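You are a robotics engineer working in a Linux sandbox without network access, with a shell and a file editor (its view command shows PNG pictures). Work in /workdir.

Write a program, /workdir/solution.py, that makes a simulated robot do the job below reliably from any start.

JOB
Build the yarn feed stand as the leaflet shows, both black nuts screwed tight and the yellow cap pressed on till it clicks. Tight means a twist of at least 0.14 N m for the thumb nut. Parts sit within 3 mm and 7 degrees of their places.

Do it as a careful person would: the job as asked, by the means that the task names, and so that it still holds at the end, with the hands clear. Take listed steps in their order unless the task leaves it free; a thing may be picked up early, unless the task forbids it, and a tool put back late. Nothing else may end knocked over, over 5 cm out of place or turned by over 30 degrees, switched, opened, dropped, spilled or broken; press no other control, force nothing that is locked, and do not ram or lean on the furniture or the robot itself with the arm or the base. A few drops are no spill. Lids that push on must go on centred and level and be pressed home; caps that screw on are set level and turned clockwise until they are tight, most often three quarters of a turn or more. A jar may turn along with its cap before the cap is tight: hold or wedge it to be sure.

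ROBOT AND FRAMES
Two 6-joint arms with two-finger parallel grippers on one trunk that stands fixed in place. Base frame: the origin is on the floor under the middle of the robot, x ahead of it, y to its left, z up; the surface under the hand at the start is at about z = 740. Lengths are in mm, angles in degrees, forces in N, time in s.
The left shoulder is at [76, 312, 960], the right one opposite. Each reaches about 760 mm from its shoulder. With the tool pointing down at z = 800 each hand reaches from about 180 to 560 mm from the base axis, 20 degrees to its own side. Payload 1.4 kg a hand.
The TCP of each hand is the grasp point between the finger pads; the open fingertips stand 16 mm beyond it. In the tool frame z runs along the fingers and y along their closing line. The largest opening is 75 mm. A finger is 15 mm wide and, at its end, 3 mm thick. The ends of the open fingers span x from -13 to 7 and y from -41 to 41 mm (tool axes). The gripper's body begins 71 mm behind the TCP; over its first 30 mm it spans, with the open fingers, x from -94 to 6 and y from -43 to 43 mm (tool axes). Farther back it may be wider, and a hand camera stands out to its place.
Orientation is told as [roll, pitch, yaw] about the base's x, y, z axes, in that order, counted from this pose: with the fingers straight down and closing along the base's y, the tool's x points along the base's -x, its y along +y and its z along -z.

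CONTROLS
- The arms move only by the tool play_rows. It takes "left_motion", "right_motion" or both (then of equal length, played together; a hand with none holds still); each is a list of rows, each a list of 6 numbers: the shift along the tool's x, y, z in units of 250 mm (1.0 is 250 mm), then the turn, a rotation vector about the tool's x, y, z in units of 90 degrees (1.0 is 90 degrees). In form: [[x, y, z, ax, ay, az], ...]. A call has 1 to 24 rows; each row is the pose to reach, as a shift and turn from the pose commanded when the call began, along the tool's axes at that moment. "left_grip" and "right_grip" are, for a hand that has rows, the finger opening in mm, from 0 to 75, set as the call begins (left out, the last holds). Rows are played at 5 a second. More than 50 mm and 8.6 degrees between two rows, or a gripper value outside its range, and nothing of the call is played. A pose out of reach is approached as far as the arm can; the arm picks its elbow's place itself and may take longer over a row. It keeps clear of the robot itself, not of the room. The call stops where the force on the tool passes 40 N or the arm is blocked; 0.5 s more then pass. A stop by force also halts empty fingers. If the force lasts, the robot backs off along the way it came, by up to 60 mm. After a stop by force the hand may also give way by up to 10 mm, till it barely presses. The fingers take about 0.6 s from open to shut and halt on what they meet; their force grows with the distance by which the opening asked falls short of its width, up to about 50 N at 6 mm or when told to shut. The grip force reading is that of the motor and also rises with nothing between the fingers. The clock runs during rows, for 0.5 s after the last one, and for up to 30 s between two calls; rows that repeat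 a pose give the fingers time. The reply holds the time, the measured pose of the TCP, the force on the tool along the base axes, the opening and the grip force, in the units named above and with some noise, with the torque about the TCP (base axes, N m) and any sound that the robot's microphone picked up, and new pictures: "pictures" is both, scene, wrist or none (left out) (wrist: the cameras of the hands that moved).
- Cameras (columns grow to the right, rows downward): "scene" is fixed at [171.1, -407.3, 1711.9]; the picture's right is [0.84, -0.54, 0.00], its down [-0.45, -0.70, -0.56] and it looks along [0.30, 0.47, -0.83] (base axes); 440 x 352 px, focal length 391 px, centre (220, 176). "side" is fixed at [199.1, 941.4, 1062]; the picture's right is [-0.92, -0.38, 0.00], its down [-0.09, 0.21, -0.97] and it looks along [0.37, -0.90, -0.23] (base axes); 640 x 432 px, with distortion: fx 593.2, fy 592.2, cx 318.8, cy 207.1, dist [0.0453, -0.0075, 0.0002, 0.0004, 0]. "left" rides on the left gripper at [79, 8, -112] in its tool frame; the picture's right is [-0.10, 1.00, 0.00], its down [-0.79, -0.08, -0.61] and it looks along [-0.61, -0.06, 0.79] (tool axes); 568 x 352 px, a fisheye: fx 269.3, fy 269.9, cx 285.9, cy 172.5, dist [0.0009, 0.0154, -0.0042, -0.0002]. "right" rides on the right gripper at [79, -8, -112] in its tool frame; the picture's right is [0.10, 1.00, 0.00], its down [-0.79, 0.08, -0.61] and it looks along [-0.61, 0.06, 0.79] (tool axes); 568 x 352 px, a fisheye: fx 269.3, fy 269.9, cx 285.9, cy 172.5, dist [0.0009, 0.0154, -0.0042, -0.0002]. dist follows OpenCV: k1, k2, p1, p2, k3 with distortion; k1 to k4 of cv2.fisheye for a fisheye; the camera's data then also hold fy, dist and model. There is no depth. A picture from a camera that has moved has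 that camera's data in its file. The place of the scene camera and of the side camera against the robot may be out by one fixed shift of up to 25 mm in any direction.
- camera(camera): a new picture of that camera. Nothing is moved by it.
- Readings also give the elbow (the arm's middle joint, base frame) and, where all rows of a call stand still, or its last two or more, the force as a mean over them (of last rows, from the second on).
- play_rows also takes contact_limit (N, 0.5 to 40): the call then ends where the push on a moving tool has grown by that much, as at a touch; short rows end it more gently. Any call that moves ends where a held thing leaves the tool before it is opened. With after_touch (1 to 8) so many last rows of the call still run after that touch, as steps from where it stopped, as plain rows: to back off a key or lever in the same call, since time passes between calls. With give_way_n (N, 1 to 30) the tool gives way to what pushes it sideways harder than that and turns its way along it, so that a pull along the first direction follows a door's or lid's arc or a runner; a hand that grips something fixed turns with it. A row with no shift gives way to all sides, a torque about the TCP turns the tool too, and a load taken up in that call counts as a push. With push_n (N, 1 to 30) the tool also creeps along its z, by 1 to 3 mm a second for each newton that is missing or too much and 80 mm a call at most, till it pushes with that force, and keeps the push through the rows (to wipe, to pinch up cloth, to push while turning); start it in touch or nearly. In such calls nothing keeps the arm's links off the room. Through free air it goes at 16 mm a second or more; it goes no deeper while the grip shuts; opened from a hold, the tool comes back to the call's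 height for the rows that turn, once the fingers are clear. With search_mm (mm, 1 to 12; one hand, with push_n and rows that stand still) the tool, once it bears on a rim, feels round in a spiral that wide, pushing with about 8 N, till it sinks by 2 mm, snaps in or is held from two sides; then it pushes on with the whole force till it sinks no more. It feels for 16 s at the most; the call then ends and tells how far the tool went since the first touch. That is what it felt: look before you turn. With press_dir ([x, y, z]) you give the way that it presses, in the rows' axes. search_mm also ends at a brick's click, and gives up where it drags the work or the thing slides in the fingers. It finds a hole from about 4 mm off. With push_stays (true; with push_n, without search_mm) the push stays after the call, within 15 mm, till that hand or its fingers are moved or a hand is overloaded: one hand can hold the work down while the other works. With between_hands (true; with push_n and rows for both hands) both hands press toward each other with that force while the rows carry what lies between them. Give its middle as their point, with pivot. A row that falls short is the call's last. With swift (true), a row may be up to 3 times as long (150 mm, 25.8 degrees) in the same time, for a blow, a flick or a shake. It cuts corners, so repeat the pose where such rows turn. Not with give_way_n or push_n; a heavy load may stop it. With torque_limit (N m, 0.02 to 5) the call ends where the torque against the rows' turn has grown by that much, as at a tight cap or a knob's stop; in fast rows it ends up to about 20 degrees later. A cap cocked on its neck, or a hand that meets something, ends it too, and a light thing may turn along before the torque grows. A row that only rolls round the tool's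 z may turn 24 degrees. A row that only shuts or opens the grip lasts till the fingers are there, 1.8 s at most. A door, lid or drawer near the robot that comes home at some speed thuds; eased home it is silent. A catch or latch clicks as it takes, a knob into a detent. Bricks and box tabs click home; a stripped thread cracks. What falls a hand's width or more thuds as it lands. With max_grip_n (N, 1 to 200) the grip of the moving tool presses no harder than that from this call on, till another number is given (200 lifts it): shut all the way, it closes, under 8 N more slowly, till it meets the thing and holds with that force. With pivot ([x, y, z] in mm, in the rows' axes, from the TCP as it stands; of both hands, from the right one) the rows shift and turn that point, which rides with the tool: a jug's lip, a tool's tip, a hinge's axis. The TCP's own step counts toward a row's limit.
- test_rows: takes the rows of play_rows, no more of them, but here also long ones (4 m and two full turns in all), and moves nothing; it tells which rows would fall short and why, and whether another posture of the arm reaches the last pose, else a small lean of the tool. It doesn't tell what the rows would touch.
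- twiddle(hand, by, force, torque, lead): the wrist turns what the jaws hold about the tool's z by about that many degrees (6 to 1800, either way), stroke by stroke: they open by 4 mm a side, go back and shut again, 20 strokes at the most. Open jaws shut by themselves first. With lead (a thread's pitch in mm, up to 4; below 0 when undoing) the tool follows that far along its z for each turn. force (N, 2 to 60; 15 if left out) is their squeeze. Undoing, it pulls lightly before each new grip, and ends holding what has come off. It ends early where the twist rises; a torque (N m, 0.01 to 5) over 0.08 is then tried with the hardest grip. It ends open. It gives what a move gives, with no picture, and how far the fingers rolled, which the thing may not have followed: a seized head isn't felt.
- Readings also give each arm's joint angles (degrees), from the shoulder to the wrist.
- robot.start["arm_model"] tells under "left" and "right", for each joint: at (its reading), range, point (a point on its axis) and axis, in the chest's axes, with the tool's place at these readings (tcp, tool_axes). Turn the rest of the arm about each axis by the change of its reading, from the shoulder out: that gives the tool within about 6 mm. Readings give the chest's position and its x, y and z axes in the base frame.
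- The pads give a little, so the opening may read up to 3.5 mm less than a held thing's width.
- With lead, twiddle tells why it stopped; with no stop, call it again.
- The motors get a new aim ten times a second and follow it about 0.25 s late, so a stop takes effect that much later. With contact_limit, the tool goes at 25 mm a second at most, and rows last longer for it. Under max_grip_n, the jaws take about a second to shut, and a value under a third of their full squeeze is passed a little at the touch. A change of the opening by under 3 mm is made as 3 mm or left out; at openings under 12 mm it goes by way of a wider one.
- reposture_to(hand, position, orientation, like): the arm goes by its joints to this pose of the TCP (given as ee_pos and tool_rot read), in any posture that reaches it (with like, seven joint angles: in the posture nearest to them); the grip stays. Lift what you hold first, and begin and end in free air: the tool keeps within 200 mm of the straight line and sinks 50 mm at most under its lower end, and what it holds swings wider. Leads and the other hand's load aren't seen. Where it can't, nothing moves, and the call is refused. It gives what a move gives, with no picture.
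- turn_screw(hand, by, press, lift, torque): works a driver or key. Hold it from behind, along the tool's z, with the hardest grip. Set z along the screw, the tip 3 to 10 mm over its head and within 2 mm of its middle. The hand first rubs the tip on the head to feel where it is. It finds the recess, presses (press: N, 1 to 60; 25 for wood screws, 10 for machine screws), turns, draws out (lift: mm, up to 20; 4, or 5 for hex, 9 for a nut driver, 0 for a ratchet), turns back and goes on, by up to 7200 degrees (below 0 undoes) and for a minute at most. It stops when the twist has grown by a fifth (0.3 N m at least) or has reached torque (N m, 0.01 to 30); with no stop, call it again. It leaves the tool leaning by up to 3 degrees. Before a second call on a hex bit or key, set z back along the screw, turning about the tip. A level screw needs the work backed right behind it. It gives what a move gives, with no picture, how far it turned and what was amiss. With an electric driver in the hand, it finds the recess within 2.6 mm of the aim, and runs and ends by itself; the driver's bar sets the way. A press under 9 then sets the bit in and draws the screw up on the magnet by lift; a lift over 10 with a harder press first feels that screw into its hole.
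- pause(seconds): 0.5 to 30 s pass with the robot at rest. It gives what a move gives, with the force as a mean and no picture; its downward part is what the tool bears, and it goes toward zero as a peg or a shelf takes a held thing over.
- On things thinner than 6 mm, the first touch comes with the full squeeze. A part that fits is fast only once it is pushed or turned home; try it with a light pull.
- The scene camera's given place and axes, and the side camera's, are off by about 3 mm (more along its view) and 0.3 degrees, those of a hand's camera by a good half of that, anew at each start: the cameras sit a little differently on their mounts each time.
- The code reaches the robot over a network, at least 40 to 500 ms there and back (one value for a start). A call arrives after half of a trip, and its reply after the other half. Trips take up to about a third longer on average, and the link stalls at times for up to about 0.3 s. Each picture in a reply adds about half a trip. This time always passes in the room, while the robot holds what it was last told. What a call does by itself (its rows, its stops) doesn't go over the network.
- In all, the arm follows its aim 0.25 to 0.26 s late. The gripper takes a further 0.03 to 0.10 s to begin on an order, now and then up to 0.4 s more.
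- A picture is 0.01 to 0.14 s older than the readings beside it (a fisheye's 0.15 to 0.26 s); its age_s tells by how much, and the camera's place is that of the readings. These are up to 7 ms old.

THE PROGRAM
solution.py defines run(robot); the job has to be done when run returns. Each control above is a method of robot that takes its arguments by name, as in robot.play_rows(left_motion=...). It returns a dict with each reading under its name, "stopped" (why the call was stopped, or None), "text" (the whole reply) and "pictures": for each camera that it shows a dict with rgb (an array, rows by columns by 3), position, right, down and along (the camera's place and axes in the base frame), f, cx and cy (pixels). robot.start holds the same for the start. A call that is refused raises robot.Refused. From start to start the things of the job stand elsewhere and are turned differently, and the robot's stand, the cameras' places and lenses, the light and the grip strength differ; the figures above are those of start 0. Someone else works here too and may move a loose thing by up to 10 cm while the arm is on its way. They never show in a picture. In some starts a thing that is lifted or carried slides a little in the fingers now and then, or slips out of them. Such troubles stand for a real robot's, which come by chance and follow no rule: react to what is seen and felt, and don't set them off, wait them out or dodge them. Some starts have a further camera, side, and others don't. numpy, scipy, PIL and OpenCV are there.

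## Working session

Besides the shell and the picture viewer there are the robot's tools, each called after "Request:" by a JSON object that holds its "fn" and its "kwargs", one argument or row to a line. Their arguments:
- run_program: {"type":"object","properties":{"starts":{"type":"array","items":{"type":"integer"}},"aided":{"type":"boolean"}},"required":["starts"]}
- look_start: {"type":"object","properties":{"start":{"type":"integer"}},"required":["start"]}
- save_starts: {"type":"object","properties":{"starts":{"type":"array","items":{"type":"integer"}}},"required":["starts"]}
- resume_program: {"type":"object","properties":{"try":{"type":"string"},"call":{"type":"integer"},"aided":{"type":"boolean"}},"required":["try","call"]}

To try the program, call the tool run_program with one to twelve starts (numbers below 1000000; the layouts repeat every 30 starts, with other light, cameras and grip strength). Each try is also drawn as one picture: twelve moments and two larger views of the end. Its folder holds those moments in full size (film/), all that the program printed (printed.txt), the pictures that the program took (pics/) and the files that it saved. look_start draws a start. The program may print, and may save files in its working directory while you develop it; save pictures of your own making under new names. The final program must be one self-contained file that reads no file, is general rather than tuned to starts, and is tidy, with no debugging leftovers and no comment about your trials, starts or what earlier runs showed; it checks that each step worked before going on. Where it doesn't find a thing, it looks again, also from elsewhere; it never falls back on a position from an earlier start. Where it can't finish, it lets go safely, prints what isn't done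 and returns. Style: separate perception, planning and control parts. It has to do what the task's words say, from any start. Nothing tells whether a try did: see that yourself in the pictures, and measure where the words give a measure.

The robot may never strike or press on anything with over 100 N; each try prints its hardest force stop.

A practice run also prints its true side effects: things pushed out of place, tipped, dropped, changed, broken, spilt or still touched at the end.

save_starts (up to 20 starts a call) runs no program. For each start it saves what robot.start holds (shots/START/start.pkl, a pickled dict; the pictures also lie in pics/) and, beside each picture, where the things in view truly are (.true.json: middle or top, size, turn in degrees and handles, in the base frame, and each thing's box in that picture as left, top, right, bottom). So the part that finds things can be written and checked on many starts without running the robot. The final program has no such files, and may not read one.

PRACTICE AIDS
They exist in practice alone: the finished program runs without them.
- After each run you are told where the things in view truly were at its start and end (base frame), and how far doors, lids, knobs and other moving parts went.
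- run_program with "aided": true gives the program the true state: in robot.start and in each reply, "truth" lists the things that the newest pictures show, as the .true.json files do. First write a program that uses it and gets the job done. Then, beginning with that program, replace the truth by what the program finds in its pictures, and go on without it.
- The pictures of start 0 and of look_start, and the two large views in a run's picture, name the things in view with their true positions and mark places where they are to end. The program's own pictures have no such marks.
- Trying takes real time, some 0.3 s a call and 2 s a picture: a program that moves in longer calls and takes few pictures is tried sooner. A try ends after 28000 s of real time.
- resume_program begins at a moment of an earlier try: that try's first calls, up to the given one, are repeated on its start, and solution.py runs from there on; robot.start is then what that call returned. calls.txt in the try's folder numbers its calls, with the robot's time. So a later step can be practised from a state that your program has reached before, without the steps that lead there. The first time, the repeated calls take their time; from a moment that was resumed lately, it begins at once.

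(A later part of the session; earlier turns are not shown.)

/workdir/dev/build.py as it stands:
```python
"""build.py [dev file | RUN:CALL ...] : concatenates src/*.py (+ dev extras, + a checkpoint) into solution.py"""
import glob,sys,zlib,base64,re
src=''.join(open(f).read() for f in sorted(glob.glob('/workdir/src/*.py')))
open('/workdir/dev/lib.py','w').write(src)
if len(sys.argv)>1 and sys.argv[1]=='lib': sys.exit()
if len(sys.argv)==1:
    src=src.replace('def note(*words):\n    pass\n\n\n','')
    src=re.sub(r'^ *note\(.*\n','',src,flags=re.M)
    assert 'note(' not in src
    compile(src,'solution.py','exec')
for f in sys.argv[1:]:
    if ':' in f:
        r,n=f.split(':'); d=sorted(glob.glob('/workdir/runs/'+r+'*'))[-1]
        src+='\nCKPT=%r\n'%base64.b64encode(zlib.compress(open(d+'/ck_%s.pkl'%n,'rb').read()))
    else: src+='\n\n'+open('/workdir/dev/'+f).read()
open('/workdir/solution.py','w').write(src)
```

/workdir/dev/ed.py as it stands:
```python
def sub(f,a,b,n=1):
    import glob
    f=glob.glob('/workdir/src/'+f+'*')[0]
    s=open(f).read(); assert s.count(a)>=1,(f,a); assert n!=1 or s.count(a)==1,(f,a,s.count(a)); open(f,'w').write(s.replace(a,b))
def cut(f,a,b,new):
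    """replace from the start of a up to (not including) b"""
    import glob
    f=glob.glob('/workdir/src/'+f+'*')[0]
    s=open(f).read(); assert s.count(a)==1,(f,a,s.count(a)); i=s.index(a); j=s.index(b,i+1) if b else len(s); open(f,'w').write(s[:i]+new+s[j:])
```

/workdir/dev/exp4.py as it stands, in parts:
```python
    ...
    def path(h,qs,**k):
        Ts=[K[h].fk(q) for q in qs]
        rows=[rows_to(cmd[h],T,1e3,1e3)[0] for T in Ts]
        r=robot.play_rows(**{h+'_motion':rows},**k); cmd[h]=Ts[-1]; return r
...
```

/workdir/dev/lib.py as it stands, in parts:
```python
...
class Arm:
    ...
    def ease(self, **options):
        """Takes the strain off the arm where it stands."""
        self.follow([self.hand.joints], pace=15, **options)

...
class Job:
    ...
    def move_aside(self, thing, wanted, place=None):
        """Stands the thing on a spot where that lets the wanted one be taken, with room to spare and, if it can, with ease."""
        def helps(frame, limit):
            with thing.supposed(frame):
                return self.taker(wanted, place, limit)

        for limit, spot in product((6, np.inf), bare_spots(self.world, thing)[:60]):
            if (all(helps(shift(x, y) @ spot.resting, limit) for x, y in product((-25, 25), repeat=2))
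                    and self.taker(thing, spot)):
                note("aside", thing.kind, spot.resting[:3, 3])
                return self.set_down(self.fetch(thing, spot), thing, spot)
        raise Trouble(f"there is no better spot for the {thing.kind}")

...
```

```bash
cd /workdir; python3 - <<'EOF'
import sys; sys.path.insert(0,'dev')
from ed import *
sub('f','''"""Stands the thing on a spot where that lets the wanted one be taken, with room to spare and, if it can, with ease."""''','''"""Stands the thing on a spot where the wanted one can then be taken, at ease if that can be."""''')
EOF
tail -25 dev/mock.py; python3 dev/build.py lib; (time timeout 500 python3 dev/mock.py -v -s 12,13,14 0) 2>&1 | tail -12; python3 dev/build.py
```

```text
    for n,(kind,side,place,fit) in enumerate(j.steps):
        c=[t for t in j.world.all(kind) if t.loose()]
        if not c: out.append('no '+kind); continue
        th=max(c,key=lambda t:t.pose[1,3]*j.arms[side].plan.outward)
        if steps and n not in steps: j.lodge(th,place,place.rest); continue
        if seed is not None and kind!='mast':
            for _ in range(200):
                a=rng.uniform(0,7); f=shift(*(rng.uniform(40,100)*np.array([np.cos(a),np.sin(a)])))@th.pose@upright([0,0,0],rng.uniform(-.5,.5))
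                f[2,3]=j.world.support(f[None,:3,3])[0]
                if j.world.room_round(th,f[None]@shift(z=2.1))[0]>(12 if f[2,3]==TABLE_Z else 2.5) and f[0,3]<760: th.local=f; break
        at=th.pose[:3,3].round()
        try: fit(th,place)
        except Trouble as e:
            out.append('%d %s: %s [%s]'%(n,at[:2],e,'>'.join(f.name for f in traceback.extract_tb(e.__traceback__)[2:-1])))
            if V: raise
            j.lodge(th,place,place.rest)
            for a in j.arms.values(): a.hand.joints=a.aim=a.plan.home()
    if out or STAT['tight'] or V: print(i,'sim %.0f cpu %.0f'%(STAT['t'],time.time()-t0),out,STAT['tight'],flush=True)
if __name__=='__main__':
    a=[x for x in sys.argv[1:] if x!='-v']; seed=steps=None
    while a and a[0][0]=='-':
        if a[0]=='-m': seed=int(a[1])
        else: steps=list(map(int,a[1].split(',')))
        a=a[2:]
    for i in map(int,a) if a else range(30): dry(i,steps,None if seed is None else seed+i)
  shut True 21.8 [ 8.88  0.68 18.3 ]
  lifted [-0.62 -0.41 19.41] [0.   0.11 0.06]
held cap True True [ 8.88  0.68 18.3 ] 21.8 0.0
held cap True True [ 8.88  0.68 18.3 ] 21.8 0.0
   entered? [0.9  0.66] 6.0 6.0 [0. 0. 0.]
  press 4 [0. 0. 0.] [0. 0. 0.]
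confirm True [0. 0. 0.] 0.0
0 sim 158 cpu 9 [] []

real	0m9.822s
user	0m9.486s
sys	0m0.250s
```

Request:
{"fn": "run_program", "kwargs": {
  "starts": [252,253,254,255,256,257,258,259,260,261,262,263]
}}

```text
start 252: the program ran to its end; ended at 1900 s after 778 calls; force stops 0; side effects: none; picture: runs/028_start252/film.png
truly, at the start (base frame, mm): feed stand base middle [508.0, 27.0, 779.0], turned -96.0 degrees; tension disc middle [458.0, 348.0, 752.0], turned -107.0 degrees; wax ring middle [425.0, 243.0, 754.0], turned -107.0 degrees; brass weight middle [474.0, 400.0, 753.0], turned -107.0 degrees; cone seat middle [560.0, 215.0, 745.0], turned -90.0 degrees; yarn cone middle [696.0, -218.0, 785.0], turned -113.0 degrees; tension disc middle [443.0, -296.0, 752.0], turned -105.0 degrees; wax ring middle [471.0, -190.0, 754.0], turned -105.0 degrees; brass weight middle [429.0, -349.0, 753.0], turned -105.0 degrees; cone seat middle [568.0, -193.0, 745.0], turned -120.0 degrees; yarn cone middle [637.0, 242.0, 785.0], turned -87.0 degrees; square mast middle [719.0, -100.0, 837.0], turned -108.0 degrees; guide bar middle [590.0, 411.0, 747.0], turned -91.0 degrees; thumb nut middle [442.0, 295.0, 754.0], turned -107.0 degrees; thumb nut middle [457.0, -243.0, 754.0], turned -105.0 degrees; mast cap middle [571.0, -277.0, 748.0], turned -67.0 degrees
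truly, at the end (base frame, mm): feed stand base middle [508.0, 27.0, 779.0], turned -96.0 degrees; tension disc middle [473.0, 76.0, 770.0], turned -144.0 degrees; wax ring middle [473.0, 77.0, 781.0], turned -124.0 degrees; brass weight middle [474.0, 77.0, 792.0], turned -149.0 degrees; cone seat middle [553.0, 112.0, 759.0], turned -105.0 degrees; yarn cone middle [553.0, 112.0, 810.0], turned -89.0 degrees; tension disc middle [464.0, -13.0, 770.0], turned -80.0 degrees; wax ring middle [464.0, -14.0, 781.0], turned -81.0 degrees; brass weight middle [464.0, -13.0, 792.0], turned -63.0 degrees; cone seat middle [533.0, -66.0, 759.0], turned -65.0 degrees; yarn cone middle [532.0, -66.0, 810.0], turned -66.0 degrees; square mast middle [543.0, 24.0, 845.0], turned -96.0 degrees; guide bar middle [543.0, 23.0, 921.0], turned 84.0 degrees; thumb nut middle [474.0, 76.0, 808.0], turned -100.0 degrees; thumb nut middle [464.0, -13.0, 808.0], turned -59.0 degrees; mast cap middle [543.0, 24.0, 936.0], turned -30.0 degrees
mast: the mast is not where it was
mast: the mast is not where it was
mast: no mast is to be seen
mast: the mast is not where it was
mast: the mast is not where it was
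mast: the mast is not where it was
mast: the mast is not where it was

start 253: the program ran to its end; ended at 1591 s after 605 calls; force stops 0; side effects: none; picture: runs/028_start253/film.png
truly, at the start (base frame, mm): feed stand base middle [507.0, 27.0, 779.0], turned -89.0 degrees; tension disc middle [388.0, 336.0, 752.0], turned -87.0 degrees; wax ring middle [393.0, 226.0, 754.0], turned -87.0 degrees; brass weight middle [385.0, 391.0, 753.0], turned -87.0 degrees; cone seat middle [513.0, 251.0, 745.0], turned -98.0 degrees; yarn cone middle [706.0, -261.0, 785.0], turned -66.0 degrees; tension disc middle [365.0, -177.0, 752.0], turned -98.0 degrees; wax ring middle [379.0, -67.0, 754.0], turned -98.0 degrees; brass weight middle [358.0, -231.0, 753.0], turned -98.0 degrees; cone seat middle [662.0, -42.0, 745.0], turned -81.0 degrees; yarn cone middle [637.0, 234.0, 785.0], turned -75.0 degrees; square mast middle [677.0, -131.0, 837.0], turned -75.0 degrees; guide bar middle [575.0, 393.0, 747.0], turned -89.0 degrees; thumb nut middle [390.0, 281.0, 754.0], turned -87.0 degrees; thumb nut middle [372.0, -122.0, 754.0], turned -98.0 degrees; mast cap middle [505.0, -285.0, 748.0], turned -64.0 degrees
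truly, at the end (base frame, mm): feed stand base middle [506.0, 27.0, 779.0], turned -89.0 degrees; tension disc middle [466.0, 72.0, 770.0], turned -122.0 degrees; wax ring middle [466.0, 72.0, 781.0], turned -109.0 degrees; brass weight middle [466.0, 72.0, 792.0], turned -126.0 degrees; cone seat middle [540.0, 118.0, 759.0], turned -109.0 degrees; yarn cone middle [541.0, 117.0, 810.0], turned -28.0 degrees; tension disc middle [467.0, -19.0, 770.0], turned -75.0 degrees; wax ring middle [468.0, -18.0, 781.0], turned -97.0 degrees; brass weight middle [468.0, -18.0, 792.0], turned -77.0 degrees; cone seat middle [543.0, -62.0, 759.0], turned -61.0 degrees; yarn cone middle [543.0, -63.0, 810.0], turned -106.0 degrees; square mast middle [541.0, 28.0, 845.0], turned -89.0 degrees; guide bar middle [541.0, 27.0, 921.0], turned 91.0 degrees; thumb nut middle [466.0, 72.0, 808.0], turned -82.0 degrees; thumb nut middle [467.0, -18.0, 808.0], turned -72.0 degrees; mast cap middle [541.0, 28.0, 936.0], turned -36.0 degrees
brass weight: the left arm did not finish a move: stopped in row 6 (left hand): the held thing left the tool; the commanded pose is now the measured one

start 254: the program ran to its end; ended at 1922 s after 681 calls; force stops 0; side effects: none; picture: runs/028_start254/film.png
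truly, at the start (base frame, mm): feed stand base middle [505.0, 30.0, 779.0], turned -90.0 degrees; tension disc middle [419.0, 314.0, 752.0], turned -91.0 degrees; wax ring middle [418.0, 204.0, 754.0], turned -91.0 degrees; brass weight middle [420.0, 369.0, 753.0], turned -91.0 degrees; cone seat middle [642.0, 150.0, 745.0], turned -113.0 degrees; yarn cone middle [644.0, -245.0, 785.0], turned -108.0 degrees; tension disc middle [362.0, -135.0, 752.0], turned -72.0 degrees; wax ring middle [329.0, -30.0, 754.0], turned -72.0 degrees; brass weight middle [379.0, -187.0, 753.0], turned -72.0 degrees; cone seat middle [459.0, -164.0, 745.0], turned -94.0 degrees; yarn cone middle [636.0, 292.0, 785.0], turned -78.0 degrees; square mast middle [685.0, -140.0, 837.0], turned -95.0 degrees; guide bar middle [496.0, 300.0, 747.0], turned -86.0 degrees; thumb nut middle [418.0, 259.0, 754.0], turned -91.0 degrees; thumb nut middle [345.0, -83.0, 754.0], turned -72.0 degrees; mast cap middle [601.0, -177.0, 748.0], turned -52.0 degrees
truly, at the end (base frame, mm): feed stand base middle [505.0, 30.0, 779.0], turned -90.0 degrees; tension disc middle [465.0, 75.0, 770.0], turned -128.0 degrees; wax ring middle [465.0, 75.0, 781.0], turned -111.0 degrees; brass weight middle [465.0, 75.0, 792.0], turned -131.0 degrees; cone seat middle [540.0, 120.0, 759.0], turned -113.0 degrees; yarn cone middle [542.0, 120.0, 810.0], turned -68.0 degrees; tension disc middle [465.0, -16.0, 770.0], turned -72.0 degrees; wax ring middle [465.0, -15.0, 781.0], turned -81.0 degrees; brass weight middle [465.0, -16.0, 792.0], turned -52.0 degrees; cone seat middle [540.0, -61.0, 759.0], turned -86.0 degrees; yarn cone middle [539.0, -61.0, 810.0], turned -119.0 degrees; square mast middle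 [540.0, 30.0, 845.0], turned -90.0 degrees; guide bar middle [539.0, 29.0, 921.0], turned 90.0 degrees; thumb nut middle [465.0, 75.0, 808.0], turned -90.0 degrees; thumb nut middle [465.0, -15.0, 808.0], turned -46.0 degrees; mast cap middle [540.0, 30.0, 936.0], turned -32.0 degrees

start 255: the program ran to its end; ended at 1506 s after 594 calls; force stops 0; side effects: none; picture: runs/028_start255/film.png
truly, at the start (base frame, mm): feed stand base middle [546.0, 27.0, 779.0], turned -92.0 degrees; tension disc middle [388.0, 314.0, 752.0], turned -85.0 degrees; wax ring middle [398.0, 205.0, 754.0], turned -85.0 degrees; brass weight middle [383.0, 369.0, 753.0], turned -85.0 degrees; cone seat middle [641.0, 216.0, 745.0], turned -91.0 degrees; yarn cone middle [684.0, -214.0, 785.0], turned -97.0 degrees; tension disc middle [360.0, -186.0, 752.0], turned -96.0 degrees; wax ring middle [370.0, -76.0, 754.0], turned -96.0 degrees; brass weight middle [354.0, -240.0, 753.0], turned -96.0 degrees; cone seat middle [570.0, -160.0, 745.0], turned -75.0 degrees; yarn cone middle [543.0, 294.0, 785.0], turned -61.0 degrees; square mast middle [712.0, -112.0, 837.0], turned -87.0 degrees; guide bar middle [461.0, 327.0, 747.0], turned -90.0 degrees; thumb nut middle [393.0, 259.0, 754.0], turned -85.0 degrees; thumb nut middle [365.0, -131.0, 754.0], turned -96.0 degrees; mast cap middle [449.0, -176.0, 748.0], turned -52.0 degrees
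truly, at the end (base frame, mm): feed stand base middle [546.0, 27.0, 779.0], turned -92.0 degrees; tension disc middle [508.0, 73.0, 770.0], turned -127.0 degrees; wax ring middle [508.0, 74.0, 781.0], turned -106.0 degrees; brass weight middle [507.0, 73.0, 792.0], turned -117.0 degrees; cone seat middle [584.0, 115.0, 759.0], turned -94.0 degrees; yarn cone middle [583.0, 114.0, 810.0], turned -70.0 degrees; tension disc middle [505.0, -16.0, 770.0], turned -78.0 degrees; wax ring middle [505.0, -16.0, 781.0], turned -99.0 degrees; brass weight middle [504.0, -17.0, 792.0], turned -64.0 degrees; cone seat middle [578.0, -65.0, 759.0], turned -68.0 degrees; yarn cone middle [577.0, -65.0, 810.0], turned -94.0 degrees; square mast middle [581.0, 26.0, 845.0], turned -92.0 degrees; guide bar middle [580.0, 26.0, 921.0], turned -92.0 degrees; thumb nut middle [507.0, 73.0, 808.0], turned -77.0 degrees; thumb nut middle [504.0, -17.0, 808.0], turned -61.0 degrees; mast cap middle [581.0, 26.0, 936.0], turned -36.0 degrees

start 256: the program ran to its end; ended at 1637 s after 610 calls; force stops 0; side effects: none; picture: runs/028_start256/film.png
truly, at the start (base frame, mm): feed stand base middle [516.0, 29.0, 779.0], turned -94.0 degrees; tension disc middle [404.0, 350.0, 752.0], turned -84.0 degrees; wax ring middle [416.0, 240.0, 754.0], turned -84.0 degrees; brass weight middle [398.0, 404.0, 753.0], turned -84.0 degrees; cone seat middle [643.0, 148.0, 745.0], turned -89.0 degrees; yarn cone middle [626.0, -297.0, 785.0], turned -124.0 degrees; tension disc middle [443.0, -286.0, 752.0], turned -111.0 degrees; wax ring middle [484.0, -184.0, 754.0], turned -111.0 degrees; brass weight middle [423.0, -337.0, 753.0], turned -111.0 degrees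; cone seat middle [567.0, -171.0, 745.0], turned -102.0 degrees; yarn cone middle [640.0, 276.0, 785.0], turned -74.0 degrees; square mast middle [674.0, -140.0, 837.0], turned -115.0 degrees; guide bar middle [537.0, 385.0, 747.0], turned -76.0 degrees; thumb nut middle [410.0, 295.0, 754.0], turned -84.0 degrees; thumb nut middle [464.0, -235.0, 754.0], turned -111.0 degrees; mast cap middle [555.0, -280.0, 748.0], turned -80.0 degrees
truly, at the end (base frame, mm): feed stand base middle [516.0, 29.0, 779.0], turned -94.0 degrees; tension disc middle [478.0, 77.0, 770.0], turned -119.0 degrees; wax ring middle [479.0, 77.0, 781.0], turned -109.0 degrees; brass weight middle [479.0, 77.0, 792.0], turned -126.0 degrees; cone seat middle [557.0, 117.0, 759.0], turned -83.0 degrees; yarn cone middle [557.0, 116.0, 810.0], turned -89.0 degrees; tension disc middle [472.0, -13.0, 770.0], turned -81.0 degrees; wax ring middle [472.0, -13.0, 781.0], turned -87.0 degrees; brass weight middle [473.0, -13.0, 792.0], turned -66.0 degrees; cone seat middle [545.0, -63.0, 759.0], turned -87.0 degrees; yarn cone middle [545.0, -64.0, 810.0], turned -110.0 degrees; square mast middle [550.0, 27.0, 845.0], turned 176.0 degrees; guide bar middle [550.0, 27.0, 921.0], turned -92.0 degrees; thumb nut middle [479.0, 77.0, 808.0], turned -101.0 degrees; thumb nut middle [473.0, -13.0, 808.0], turned -68.0 degrees; mast cap middle [550.0, 27.0, 936.0], turned -44.0 degrees

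start 257: the program ran to its end; ended at 1479 s after 635 calls; force stops 0; side effects: none; picture: runs/028_start257/film.png
truly, at the start (base frame, mm): feed stand base middle [511.0, 30.0, 779.0], turned -93.0 degrees; tension disc middle [356.0, 289.0, 752.0], turned -82.0 degrees; wax ring middle [371.0, 180.0, 754.0], turned -82.0 degrees; brass weight middle [348.0, 343.0, 753.0], turned -82.0 degrees; cone seat middle [645.0, 84.0, 745.0], turned -98.0 degrees; yarn cone middle [779.0, -136.0, 785.0], turned -91.0 degrees; tension disc middle [357.0, -179.0, 752.0], turned -98.0 degrees; wax ring middle [373.0, -70.0, 754.0], turned -98.0 degrees; brass weight middle [349.0, -234.0, 753.0], turned -98.0 degrees; cone seat middle [515.0, -164.0, 745.0], turned -109.0 degrees; yarn cone middle [639.0, 188.0, 785.0], turned -96.0 degrees; square mast middle [660.0, -163.0, 837.0], turned -116.0 degrees; guide bar middle [631.0, 406.0, 747.0], turned -86.0 degrees; thumb nut middle [363.0, 235.0, 754.0], turned -82.0 degrees; thumb nut middle [365.0, -125.0, 754.0], turned -98.0 degrees; mast cap middle [484.0, -239.0, 748.0], turned -105.0 degrees
truly, at the end (base frame, mm): feed stand base middle [511.0, 30.0, 779.0], turned -93.0 degrees; tension disc middle [473.0, 77.0, 770.0], turned -105.0 degrees; wax ring middle [473.0, 77.0, 781.0], turned -102.0 degrees; brass weight middle [474.0, 78.0, 792.0], turned -117.0 degrees; cone seat middle [552.0, 118.0, 759.0], turned -100.0 degrees; yarn cone middle [552.0, 120.0, 810.0], turned -64.0 degrees; tension disc middle [469.0, -13.0, 770.0], turned -90.0 degrees; wax ring middle [469.0, -13.0, 781.0], turned -102.0 degrees; brass weight middle [469.0, -13.0, 792.0], turned -70.0 degrees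; cone seat middle [541.0, -62.0, 759.0], turned -102.0 degrees; yarn cone middle [541.0, -63.0, 810.0], turned -120.0 degrees; square mast middle [546.0, 28.0, 845.0], turned -93.0 degrees; guide bar middle [546.0, 28.0, 921.0], turned 87.0 degrees; thumb nut middle [474.0, 77.0, 808.0], turned -77.0 degrees; thumb nut middle [469.0, -13.0, 808.0], turned -62.0 degrees; mast cap middle [546.0, 28.0, 936.0], turned -79.0 degrees
cone seat: the cone seat is not where it was

start 258: the program ran to its end; ended at 1561 s after 633 calls; force stops 0; side effects: none; picture: runs/028_start258/film.png
truly, at the start (base frame, mm): feed stand base middle [501.0, 28.0, 779.0], turned -87.0 degrees; tension disc middle [412.0, 333.0, 752.0], turned -58.0 degrees; wax ring middle [470.0, 239.0, 754.0], turned -58.0 degrees; brass weight middle [383.0, 380.0, 753.0], turned -58.0 degrees; cone seat middle [570.0, 216.0, 745.0], turned -93.0 degrees; yarn cone middle [633.0, -251.0, 785.0], turned -128.0 degrees; tension disc middle [466.0, -263.0, 752.0], turned -87.0 degrees; wax ring middle [460.0, -153.0, 754.0], turned -87.0 degrees; brass weight middle [469.0, -318.0, 753.0], turned -87.0 degrees; cone seat middle [542.0, -185.0, 745.0], turned -87.0 degrees; yarn cone middle [653.0, 175.0, 785.0], turned -57.0 degrees; square mast middle [676.0, -99.0, 837.0], turned -125.0 degrees; guide bar middle [583.0, 379.0, 747.0], turned -65.0 degrees; thumb nut middle [441.0, 286.0, 754.0], turned -58.0 degrees; thumb nut middle [463.0, -208.0, 754.0], turned -87.0 degrees; mast cap middle [529.0, -264.0, 748.0], turned -78.0 degrees
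truly, at the end (base frame, mm): feed stand base middle [501.0, 28.0, 779.0], turned -87.0 degrees; tension disc middle [459.0, 71.0, 770.0], turned -92.0 degrees; wax ring middle [460.0, 71.0, 781.0], turned -78.0 degrees; brass weight middle [459.0, 72.0, 792.0], turned -97.0 degrees; cone seat middle [531.0, 120.0, 759.0], turned -97.0 degrees; yarn cone middle [531.0, 119.0, 810.0], turned -92.0 degrees; tension disc middle [463.0, -19.0, 770.0], turned -63.0 degrees; wax ring middle [463.0, -19.0, 781.0], turned -66.0 degrees; brass weight middle [464.0, -19.0, 792.0], turned -42.0 degrees; cone seat middle [540.0, -60.0, 759.0], turned -72.0 degrees; yarn cone middle [540.0, -61.0, 810.0], turned -82.0 degrees; square mast middle [536.0, 30.0, 845.0], turned -177.0 degrees; guide bar middle [536.0, 30.0, 921.0], turned -87.0 degrees; thumb nut middle [459.0, 71.0, 808.0], turned -71.0 degrees; thumb nut middle [463.0, -19.0, 808.0], turned -45.0 degrees; mast cap middle [536.0, 30.0, 936.0], turned -52.0 degrees

start 259: the program ran to its end; ended at 1397 s after 602 calls; force stops 0; side effects: none; picture: runs/028_start259/film.png
truly, at the start (base frame, mm): feed stand base middle [509.0, 33.0, 779.0], turned -87.0 degrees; tension disc middle [451.0, 342.0, 752.0], turned -108.0 degrees; wax ring middle [416.0, 237.0, 754.0], turned -108.0 degrees; brass weight middle [468.0, 394.0, 753.0], turned -108.0 degrees; cone seat middle [563.0, 214.0, 745.0], turned -89.0 degrees; yarn cone middle [683.0, -240.0, 785.0], turned -122.0 degrees; tension disc middle [395.0, -264.0, 752.0], turned -113.0 degrees; wax ring middle [438.0, -163.0, 754.0], turned -113.0 degrees; brass weight middle [374.0, -315.0, 753.0], turned -113.0 degrees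; cone seat middle [585.0, -201.0, 745.0], turned -93.0 degrees; yarn cone middle [640.0, 195.0, 785.0], turned -76.0 degrees; square mast middle [701.0, -129.0, 837.0], turned -121.0 degrees; guide bar middle [561.0, 384.0, 747.0], turned -83.0 degrees; thumb nut middle [433.0, 289.0, 754.0], turned -108.0 degrees; thumb nut middle [417.0, -214.0, 754.0], turned -113.0 degrees; mast cap middle [547.0, -276.0, 748.0], turned -77.0 degrees
truly, at the end (base frame, mm): feed stand base middle [509.0, 33.0, 779.0], turned -87.0 degrees; tension disc middle [467.0, 75.0, 770.0], turned -147.0 degrees; wax ring middle [467.0, 75.0, 781.0], turned -121.0 degrees; brass weight middle [467.0, 75.0, 792.0], turned -143.0 degrees; cone seat middle [539.0, 125.0, 759.0], turned -96.0 degrees; yarn cone middle [540.0, 126.0, 810.0], turned -79.0 degrees; tension disc middle [472.0, -15.0, 770.0], turned -90.0 degrees; wax ring middle [472.0, -15.0, 781.0], turned -90.0 degrees; brass weight middle [473.0, -15.0, 792.0], turned -69.0 degrees; cone seat middle [550.0, -56.0, 759.0], turned -79.0 degrees; yarn cone middle [549.0, -56.0, 810.0], turned -103.0 degrees; square mast middle [544.0, 35.0, 845.0], turned -177.0 degrees; guide bar middle [544.0, 34.0, 921.0], turned 94.0 degrees; thumb nut middle [467.0, 75.0, 808.0], turned -101.0 degrees; thumb nut middle [472.0, -15.0, 808.0], turned -66.0 degrees; mast cap middle [544.0, 35.0, 936.0], turned -43.0 degrees

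start 260: the program ran to its end; ended at 1398 s after 591 calls; force stops 0; side effects: none; picture: runs/028_start260/film.png
truly, at the start (base frame, mm): feed stand base middle [504.0, 31.0, 779.0], turned -96.0 degrees; tension disc middle [433.0, 344.0, 752.0], turned -77.0 degrees; wax ring middle [458.0, 237.0, 754.0], turned -77.0 degrees; brass weight middle [420.0, 398.0, 753.0], turned -77.0 degrees; cone seat middle [548.0, 220.0, 745.0], turned -75.0 degrees; yarn cone middle [697.0, -226.0, 785.0], turned -80.0 degrees; tension disc middle [455.0, -267.0, 752.0], turned -75.0 degrees; wax ring middle [427.0, -160.0, 754.0], turned -75.0 degrees; brass weight middle [469.0, -320.0, 753.0], turned -75.0 degrees; cone seat middle [646.0, -90.0, 745.0], turned -90.0 degrees; yarn cone middle [664.0, 240.0, 785.0], turned -105.0 degrees; square mast middle [747.0, -111.0, 837.0], turned -107.0 degrees; guide bar middle [570.0, 394.0, 747.0], turned -96.0 degrees; thumb nut middle [445.0, 291.0, 754.0], turned -77.0 degrees; thumb nut middle [441.0, -213.0, 754.0], turned -75.0 degrees; mast cap middle [583.0, -264.0, 748.0], turned -122.0 degrees
truly, at the end (base frame, mm): feed stand base middle [504.0, 31.0, 779.0], turned -96.0 degrees; tension disc middle [469.0, 80.0, 770.0], turned -112.0 degrees; wax ring middle [469.0, 80.0, 781.0], turned -92.0 degrees; brass weight middle [469.0, 81.0, 792.0], turned -106.0 degrees; cone seat middle [548.0, 117.0, 759.0], turned -80.0 degrees; yarn cone middle [550.0, 118.0, 810.0], turned -46.0 degrees; tension disc middle [459.0, -10.0, 770.0], turned -50.0 degrees; wax ring middle [459.0, -10.0, 781.0], turned -51.0 degrees; brass weight middle [460.0, -9.0, 792.0], turned -30.0 degrees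; cone seat middle [530.0, -62.0, 759.0], turned -75.0 degrees; yarn cone middle [528.0, -63.0, 810.0], turned -141.0 degrees; square mast middle [539.0, 27.0, 845.0], turned -96.0 degrees; guide bar middle [539.0, 27.0, 921.0], turned 84.0 degrees; thumb nut middle [469.0, 80.0, 808.0], turned -90.0 degrees; thumb nut middle [460.0, -9.0, 808.0], turned -25.0 degrees; mast cap middle [539.0, 27.0, 936.0], turned -87.0 degrees

start 261: the program ran to its end; ended at 1915 s after 675 calls; force stops 0; side effects: none; picture: runs/028_start261/film.png
truly, at the start (base frame, mm): feed stand base middle [494.0, 28.0, 779.0], turned -94.0 degrees; tension disc middle [359.0, 323.0, 752.0], turned -55.0 degrees; wax ring middle [422.0, 233.0, 754.0], turned -55.0 degrees; brass weight middle [328.0, 369.0, 753.0], turned -55.0 degrees; cone seat middle [641.0, 208.0, 745.0], turned -105.0 degrees; yarn cone middle [638.0, -304.0, 785.0], turned -116.0 degrees; tension disc middle [393.0, -258.0, 752.0], turned -121.0 degrees; wax ring middle [450.0, -164.0, 754.0], turned -121.0 degrees; brass weight middle [364.0, -305.0, 753.0], turned -121.0 degrees; cone seat middle [633.0, -54.0, 745.0], turned -121.0 degrees; yarn cone middle [649.0, 114.0, 785.0], turned -104.0 degrees; square mast middle [739.0, -73.0, 837.0], turned -107.0 degrees; guide bar middle [576.0, 406.0, 747.0], turned -85.0 degrees; thumb nut middle [391.0, 278.0, 754.0], turned -55.0 degrees; thumb nut middle [422.0, -211.0, 754.0], turned -121.0 degrees; mast cap middle [527.0, -300.0, 748.0], turned -107.0 degrees
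truly, at the end (base frame, mm): feed stand base middle [494.0, 28.0, 779.0], turned -94.0 degrees; tension disc middle [457.0, 76.0, 770.0], turned -80.0 degrees; wax ring middle [458.0, 76.0, 781.0], turned -85.0 degrees; brass weight middle [458.0, 76.0, 792.0], turned -101.0 degrees; cone seat middle [536.0, 115.0, 759.0], turned -113.0 degrees; yarn cone middle [536.0, 115.0, 810.0], turned -72.0 degrees; tension disc middle [451.0, -15.0, 770.0], turned -95.0 degrees; wax ring middle [451.0, -14.0, 781.0], turned -103.0 degrees; brass weight middle [451.0, -15.0, 792.0], turned -79.0 degrees; cone seat middle [523.0, -65.0, 759.0], turned -108.0 degrees; yarn cone middle [523.0, -66.0, 810.0], turned -120.0 degrees; square mast middle [530.0, 25.0, 845.0], turned -94.0 degrees; guide bar middle [529.0, 25.0, 921.0], turned -94.0 degrees; thumb nut middle [458.0, 76.0, 808.0], turned -59.0 degrees; thumb nut middle [451.0, -14.0, 808.0], turned -75.0 degrees; mast cap middle [530.0, 25.0, 936.0], turned -73.0 degrees
mast: the mast is not where it was
guide bar: the bar does not go over the tenon

start 262: the program ran to its end; ended at 1541 s after 566 calls; force stops 0; side effects: none; picture: runs/028_start262/film.png
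truly, at the start (base frame, mm): feed stand base middle [509.0, 32.0, 779.0], turned -83.0 degrees; tension disc middle [410.0, 335.0, 752.0], turned -104.0 degrees; wax ring middle [384.0, 229.0, 754.0], turned -104.0 degrees; brass weight middle [424.0, 389.0, 753.0], turned -104.0 degrees; cone seat middle [553.0, 234.0, 745.0], turned -93.0 degrees; yarn cone middle [635.0, -297.0, 785.0], turned -88.0 degrees; tension disc middle [428.0, -292.0, 752.0], turned -84.0 degrees; wax ring middle [416.0, -182.0, 754.0], turned -84.0 degrees; brass weight middle [434.0, -346.0, 753.0], turned -84.0 degrees; cone seat middle [533.0, -180.0, 745.0], turned -70.0 degrees; yarn cone middle [645.0, 231.0, 785.0], turned -89.0 degrees; square mast middle [716.0, -176.0, 837.0], turned -99.0 degrees; guide bar middle [592.0, 383.0, 747.0], turned -64.0 degrees; thumb nut middle [397.0, 282.0, 754.0], turned -104.0 degrees; thumb nut middle [422.0, -237.0, 754.0], turned -84.0 degrees; mast cap middle [564.0, -247.0, 748.0], turned -89.0 degrees
truly, at the end (base frame, mm): feed stand base middle [509.0, 32.0, 779.0], turned -83.0 degrees; tension disc middle [464.0, 71.0, 770.0], turned -150.0 degrees; wax ring middle [464.0, 72.0, 781.0], turned -136.0 degrees; brass weight middle [464.0, 72.0, 792.0], turned -151.0 degrees; cone seat middle [533.0, 126.0, 759.0], turned -109.0 degrees; yarn cone middle [535.0, 125.0, 810.0], turned -44.0 degrees; tension disc middle [475.0, -18.0, 770.0], turned -60.0 degrees; wax ring middle [474.0, -18.0, 781.0], turned -60.0 degrees; brass weight middle [474.0, -18.0, 792.0], turned -40.0 degrees; cone seat middle [554.0, -54.0, 759.0], turned -65.0 degrees; yarn cone middle [555.0, -55.0, 810.0], turned -115.0 degrees; square mast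 middle [544.0, 36.0, 845.0], turned -83.0 degrees; guide bar middle [544.0, 35.0, 921.0], turned -83.0 degrees; thumb nut middle [464.0, 72.0, 808.0], turned -101.0 degrees; thumb nut middle [475.0, -18.0, 808.0], turned -42.0 degrees; mast cap middle [544.0, 36.0, 936.0], turned -65.0 degrees

start 263: the program ran to its end; ended at 1423 s after 613 calls; force stops 0; side effects: none; picture: runs/028_start263/film.png
truly, at the start (base frame, mm): feed stand base middle [543.0, 31.0, 779.0], turned -89.0 degrees; tension disc middle [379.0, 241.0, 752.0], turned -74.0 degrees; wax ring middle [409.0, 135.0, 754.0], turned -74.0 degrees; brass weight middle [364.0, 294.0, 753.0], turned -74.0 degrees; cone seat middle [508.0, 219.0, 745.0], turned -88.0 degrees; yarn cone middle [649.0, -313.0, 785.0], turned -123.0 degrees; tension disc middle [407.0, -173.0, 752.0], turned -89.0 degrees; wax ring middle [405.0, -64.0, 754.0], turned -89.0 degrees; brass weight middle [409.0, -228.0, 753.0], turned -89.0 degrees; cone seat middle [482.0, -151.0, 745.0], turned -93.0 degrees; yarn cone middle [600.0, 305.0, 785.0], turned -84.0 degrees; square mast middle [752.0, -120.0, 837.0], turned -81.0 degrees; guide bar middle [515.0, 404.0, 747.0], turned -101.0 degrees; thumb nut middle [394.0, 188.0, 754.0], turned -74.0 degrees; thumb nut middle [406.0, -118.0, 754.0], turned -89.0 degrees; mast cap middle [680.0, -235.0, 748.0], turned -109.0 degrees
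truly, at the end (base frame, mm): feed stand base middle [543.0, 31.0, 779.0], turned -89.0 degrees; tension disc middle [502.0, 75.0, 770.0], turned -96.0 degrees; wax ring middle [502.0, 75.0, 781.0], turned -74.0 degrees; brass weight middle [503.0, 76.0, 792.0], turned -94.0 degrees; cone seat middle [578.0, 120.0, 759.0], turned -89.0 degrees; yarn cone middle [577.0, 121.0, 810.0], turned -86.0 degrees; tension disc middle [503.0, -15.0, 770.0], turned -70.0 degrees; wax ring middle [503.0, -15.0, 781.0], turned -100.0 degrees; brass weight middle [503.0, -15.0, 792.0], turned -70.0 degrees; cone seat middle [580.0, -59.0, 759.0], turned -61.0 degrees; yarn cone middle [580.0, -60.0, 810.0], turned -116.0 degrees; square mast middle [578.0, 31.0, 845.0], turned -89.0 degrees; guide bar middle [578.0, 31.0, 921.0], turned 91.0 degrees; thumb nut middle [503.0, 75.0, 808.0], turned -74.0 degrees; thumb nut middle [504.0, -15.0, 808.0], turned -68.0 degrees; mast cap middle [578.0, 31.0, 936.0], turned -90.0 degrees
```

View /workdir/runs/028_start252/film.png

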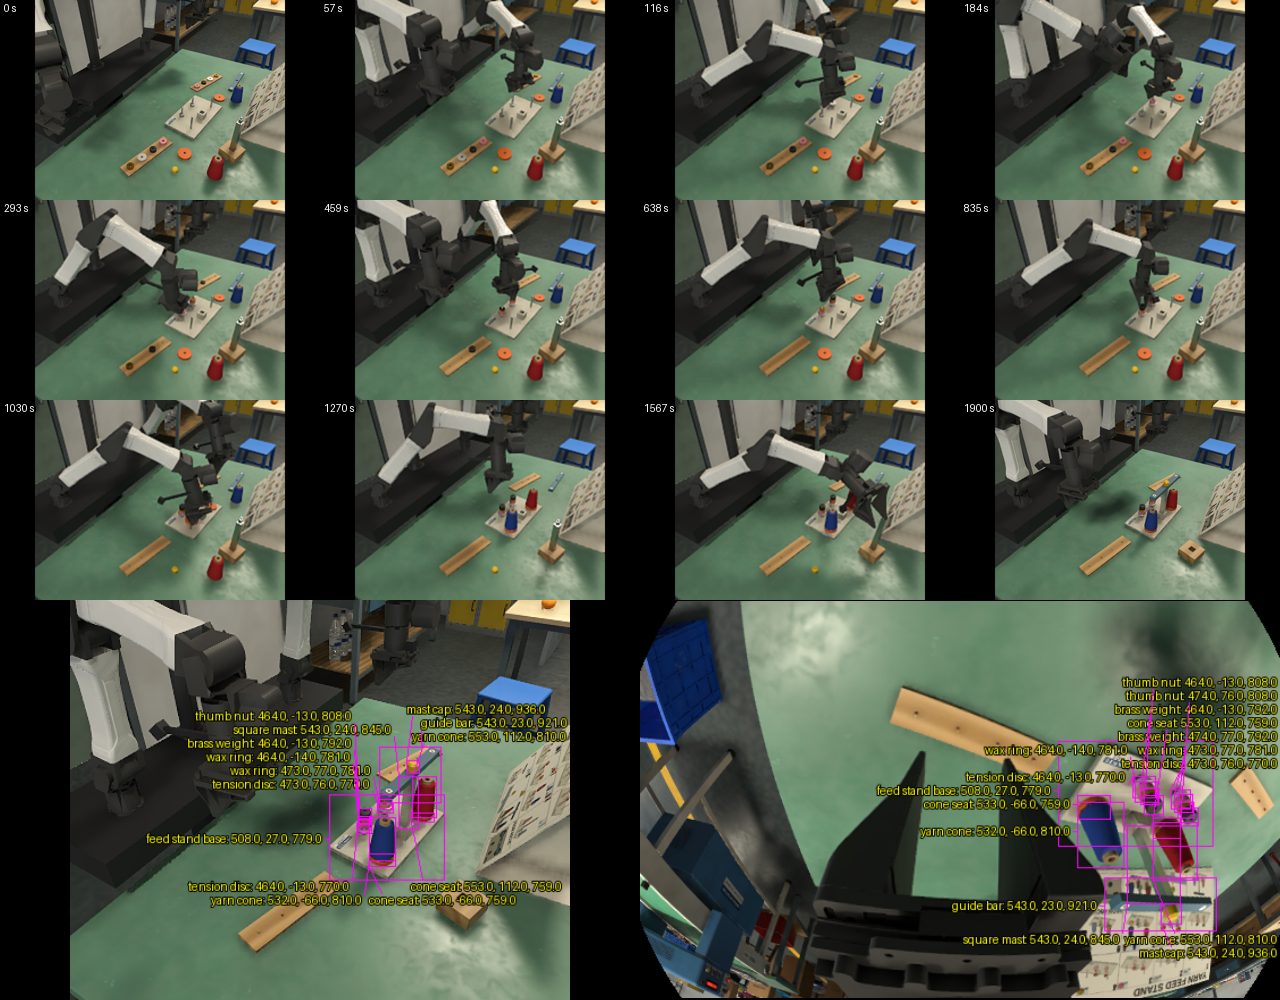

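```bash
cd /workdir; cp solution.py tmp/solution_028.py; cp -r src tmp/src_028; ls runs/028_start252 | head; ls runs/028_start252/pics | wc -l; cat runs/028_start252/printed.txt; wc -l runs/028_start252/calls.txt; sed -n 500,505p runs/028_start252/calls.txt | cut -c1-250; ls runs/028_start252/pics | tail -5; cat tmp/raw.py
```

```text
calls.txt
film
film.png
pics
printed.txt
solution.py
502
mast: the mast is not where it was
mast: the mast is not where it was
mast: no mast is to be seen
mast: the mast is not where it was
mast: the mast is not where it was
mast: the mast is not where it was
mast: the mast is not where it was
778 runs/028_start252/calls.txt
500 1223.9 s play_rows
501 1229.3 s play_rows
502 1230.4 s play_rows
503 1231.4 s play_rows
504 1232.8 s play_rows
505 1234.1 s play_rows
829_right.png
842_left.json
842_left.png
842_right.json
842_right.png
"""raw.py RUN CALL:side@x,y,w ... raw pictures (turned by 180)"""
import sys,glob,pickle,numpy as np,cv2
ims=[]
for a in sys.argv[1:]:
    if '_' in a: S,L=pickle.load(open(sorted(glob.glob('/workdir/runs/'+a+'*'))[-1]+'/log.pkl','rb')); continue
    a,_,c=a.partition('@'); n,_,s=a.partition(':'); P=L[int(n)-1][2]['pictures']
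    for side in P:
        if side in('left','right') and s in('',side[0]):
            im=P[side]['rgb'][::-1,::-1,::-1]; x,y,w=[int(v) for v in c.split(',')] if c else (284,176,568); sc=480/w
            big=cv2.warpAffine(np.ascontiguousarray(im),np.array([[sc,0,240-sc*x],[0,sc,150-sc*y]]),(480,300),flags=cv2.INTER_CUBIC)
            cv2.putText(big,n+side,(5,18),0,.6,(0,255,255),2); ims.append(big)
while len(ims)%3: ims.append(ims[0]*0)
cv2.imwrite('/workdir/tmp/m.png',np.vstack([np.hstack(ims[i:i+3]) for i in range(0,len(ims),3)]))
```

```bash
cd /workdir; ls runs/028_start252/pics/*.png | sed 's/.*\///' | tr '\n' ' ' | cut -c1-3500; echo; cat runs/028_start252/pics/842_left.json | head -c 900; echo; awk '$2>1240 && $2<1640' runs/028_start252/calls.txt | awk '{printf "%s:%s ",$1,$2}'
```

```text
000_left.png 000_right.png 000_scene.png 000_side.png 002_left.png 005_right.png 007_left.png 010_right.png 016_right.png 020_left.png 023_left.png 027_left.png 033_left.png 033_right.png 036_left.png 036_right.png 045_left.png 045_right.png 049_right.png 052_right.png 056_right.png 062_left.png 062_right.png 065_left.png 065_right.png 074_left.png 074_right.png 079_left.png 082_left.png 085_left.png 093_left.png 093_right.png 095_left.png 095_right.png 103_left.png 103_right.png 107_right.png 110_right.png 113_right.png 119_left.png 119_right.png 122_left.png 122_right.png 130_left.png 130_right.png 133_left.png 136_left.png 139_left.png 145_left.png 145_right.png 147_left.png 147_right.png 155_left.png 155_right.png 159_right.png 161_right.png 164_right.png 170_left.png 170_right.png 172_left.png 172_right.png 180_left.png 180_right.png 184_left.png 186_left.png 189_left.png 195_left.png 195_right.png 197_left.png 197_right.png 199_left.png 199_right.png 208_left.png 221_left.png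 233_left.png 245_left.png 260_left.png 279_left.png 298_left.png 298_right.png 301_right.png 303_right.png 306_right.png 311_left.png 311_right.png 313_left.png 313_right.png 315_left.png 315_right.png 320_left.png 320_right.png 323_left.png 323_right.png 330_right.png 342_right.png 354_right.png 366_right.png 382_right.png 411_right.png 429_left.png 429_right.png 433_left.png 435_left.png 437_left.png 440_left.png 446_left.png 446_right.png 448_left.png 448_right.png 457_left.png 457_right.png 460_right.png 462_right.png 465_right.png 470_left.png 470_right.png 472_left.png 472_right.png 481_left.png 481_right.png 484_right.png 486_right.png 488_right.png 490_right.png 492_right.png 494_right.png 501_left.png 501_right.png 503_left.png 503_right.png 510_left.png 510_right.png 513_left.png 515_left.png 517_left.png 519_left.png 521_left.png 527_left.png 527_right.png 529_left.png 529_right.png 531_left.png 531_right.png 538_left.png 538_right.png 543_right.png 549_right.png 552_right.png 554_right.png 557_left.png 561_right.png 567_right.png 569_right.png 571_right.png 574_left.png 578_right.png 580_right.png 583_left.png 586_right.png 589_left.png 592_right.png 594_right.png 597_left.png 600_right.png 603_left.png 606_right.png 610_left.png 612_left.png 614_left.png 616_left.png 621_right.png 623_right.png 625_right.png 628_left.png 632_right.png 638_right.png 640_right.png 642_right.png 645_right.png 651_right.png 653_right.png 655_right.png 658_left.png 662_right.png 668_right.png 670_right.png 672_right.png 676_left.png 679_right.png 681_right.png 684_left.png 687_right.png 690_left.png 693_right.png 695_right.png 698_left.png 701_right.png 704_left.png 707_right.png 710_right.png 716_right.png 718_right.png 720_right.png 723_left.png 726_right.png 729_right.png 731_right.png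 733_right.png 742_left.png 742_right.png 744_left.png 744_right.png 746_left.png 746_right.png 751_left.png 751_right.png 755_left.png 755_right.png 758_left.png 760_left.png 763_left.png 770_left.png 770_right.png 772_left.png 772_right.png 774_left.png 774_right.png 778_left.png 778_right.png 783_left.png 783_right.png 786_left.png 786_right.png 798_left.png 798_right.png 802_left.png 802_right.png 806_right.png 808_right.png 810_right.png 812_right.png 814_right.png 816_right.png 822_left.png 822_right.png 824_left.png 824_right.png 829_left.png 829_right.png 842_left.png 842_right.png 

{"position": [404.7, 220.3, 1068.1], "right": [-0.0892, 0.9239, -0.372], "down": [0.6771, 0.3302, 0.6577], "along": [0.7305, -0.1932, -0.6551], "f": 269.3, "cx": 285.9, "cy": 172.5, "fy": 269.9, "dist": [0.0009, 0.0154, -0.0042, -0.0002], "model": "fisheye", "age_s": 0.198}
508:1246.3 509:1247.4 510:1249.9 511:1250.9 512:1253.9 513:1254.9 514:1258.1 515:1261.7 516:1262.8 517:1266.6 518:1269.7 519:1270.7 520:1274.2 521:1275.2 522:1277.8 523:1280.5 524:1281.6 525:1284.7 526:1287.9 527:1288.9 528:1292.1 529:1294.8 530:1295.9 531:1298.7 532:1301.5 533:1302.5 534:1305.8 535:1306.8 536:1309.8 537:1312.7 538:1313.7 539:1317.0 540:1319.2 541:1320.3 542:1322.7 543:1326.1 544:1327.1 545:1331.0 546:1332.7 547:1333.8 548:1335.8 549:1339.0 550:1340.0 551:1343.5 552:1344.5 553:1347.9 554:1348.9 555:1351.6 556:1352.7 557:1354.4 558:1355.6 559:1357.2 560:1360.4 561:1361.5 562:1364.2 563:1365.3 564:1367.7 565:1368.7 566:1372.1 567:1375.6 568:1376.7 569:1380.5 570:1386.0 571:1386.8 572:1387.9 573:1389.3 574:1390.5 575:1391.7 576:1394.0 577:1397.9 578:1399.2 579:1402.6 580:1403.6 581:1406.2 582:1407.2 583:1412.5 584:1413.5 585:1414.9 586:1416.2 587:1417.4 588:1419.7 589:1428.6 590:1429.7 591:1432.4 592:1433.4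 593:1436.2 594:1437.2 595:1440.3 596:1443.9 597:1444.9 598:1448.7 599:1454.2 600:1455.8 601:1456.8 602:1458.2 603:1459.7 604:1460.9 605:1463.2 606:1472.7 607:1473.8 608:1477.0 609:1478.0 610:1480.3 611:1481.5 612:1484.5 613:1487.9 614:1488.9 615:1492.5 616:1495.3 617:1496.3 618:1498.9 619:1499.9 620:1502.7 621:1506.3 622:1507.3 623:1511.2 624:1514.3 625:1515.4 626:1518.5 627:1521.5 628:1522.6 629:1525.6 630:1528.6 631:1529.6 632:1533.7 633:1534.7 634:1537.5 635:1539.9 636:1540.9 637:1543.4 638:1545.5 639:1546.5 640:1549.0 641:1552.5 642:1553.5 643:1557.6 644:1560.1 645:1561.1 646:1567.2 647:1568.2 648:1569.6 649:1570.8 650:1572.1 651:1574.3 652:1578.4 653:1579.5 654:1582.3 655:1583.3 656:1587.7 657:1588.7 658:1592.1 659:1595.7 660:1596.7 661:1600.5 662:1603.7 663:1604.7 664:1611.0 665:1613.8 666:1614.9 667:1618.3 668:1619.3 669:1620.9 670:1621.9 671:1623.7 672:1625.4 673:1626.6 674:1628.5 675:1629.7 676:1630.9 677:1633.9 678:1637.1 679:1638.2 
```

```bash
cd /workdir; cat > tmp/pp.py <<'EOF'
"""pp.py RUN name... : plain-run pictures (turned by 180) -> tmp/m.png"""
import sys,glob,numpy as np,cv2
ims=[]
for a in sys.argv[1:]:
    if 'start' in a: d='/workdir/runs/'+a+'/pics/'; continue
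    a,_,c=a.partition('@')
    for f in sorted(glob.glob(d+a+'*.png')):
        im=cv2.imread(f)[::-1,::-1]; x,y,w=[int(v) for v in c.split(',')] if c else (284,176,568); sc=480/w
        big=cv2.warpAffine(np.ascontiguousarray(im),np.array([[sc,0,240-sc*x],[0,sc,150-sc*y]]),(480,300),flags=cv2.INTER_CUBIC)
        cv2.putText(big,f.split('/')[-1][:-4],(5,18),0,.6,(0,255,255),2); ims.append(big)
while len(ims)%3: ims.append(ims[0]*0)
cv2.imwrite('/workdir/tmp/m.png',np.vstack([np.hstack(ims[i:i+3]) for i in range(0,len(ims),3)]))
EOF
python3 tmp/pp.py 028_start252 543 549 552 554 557 561 567 569 571 574 578 580
```

```text
(no output)
```

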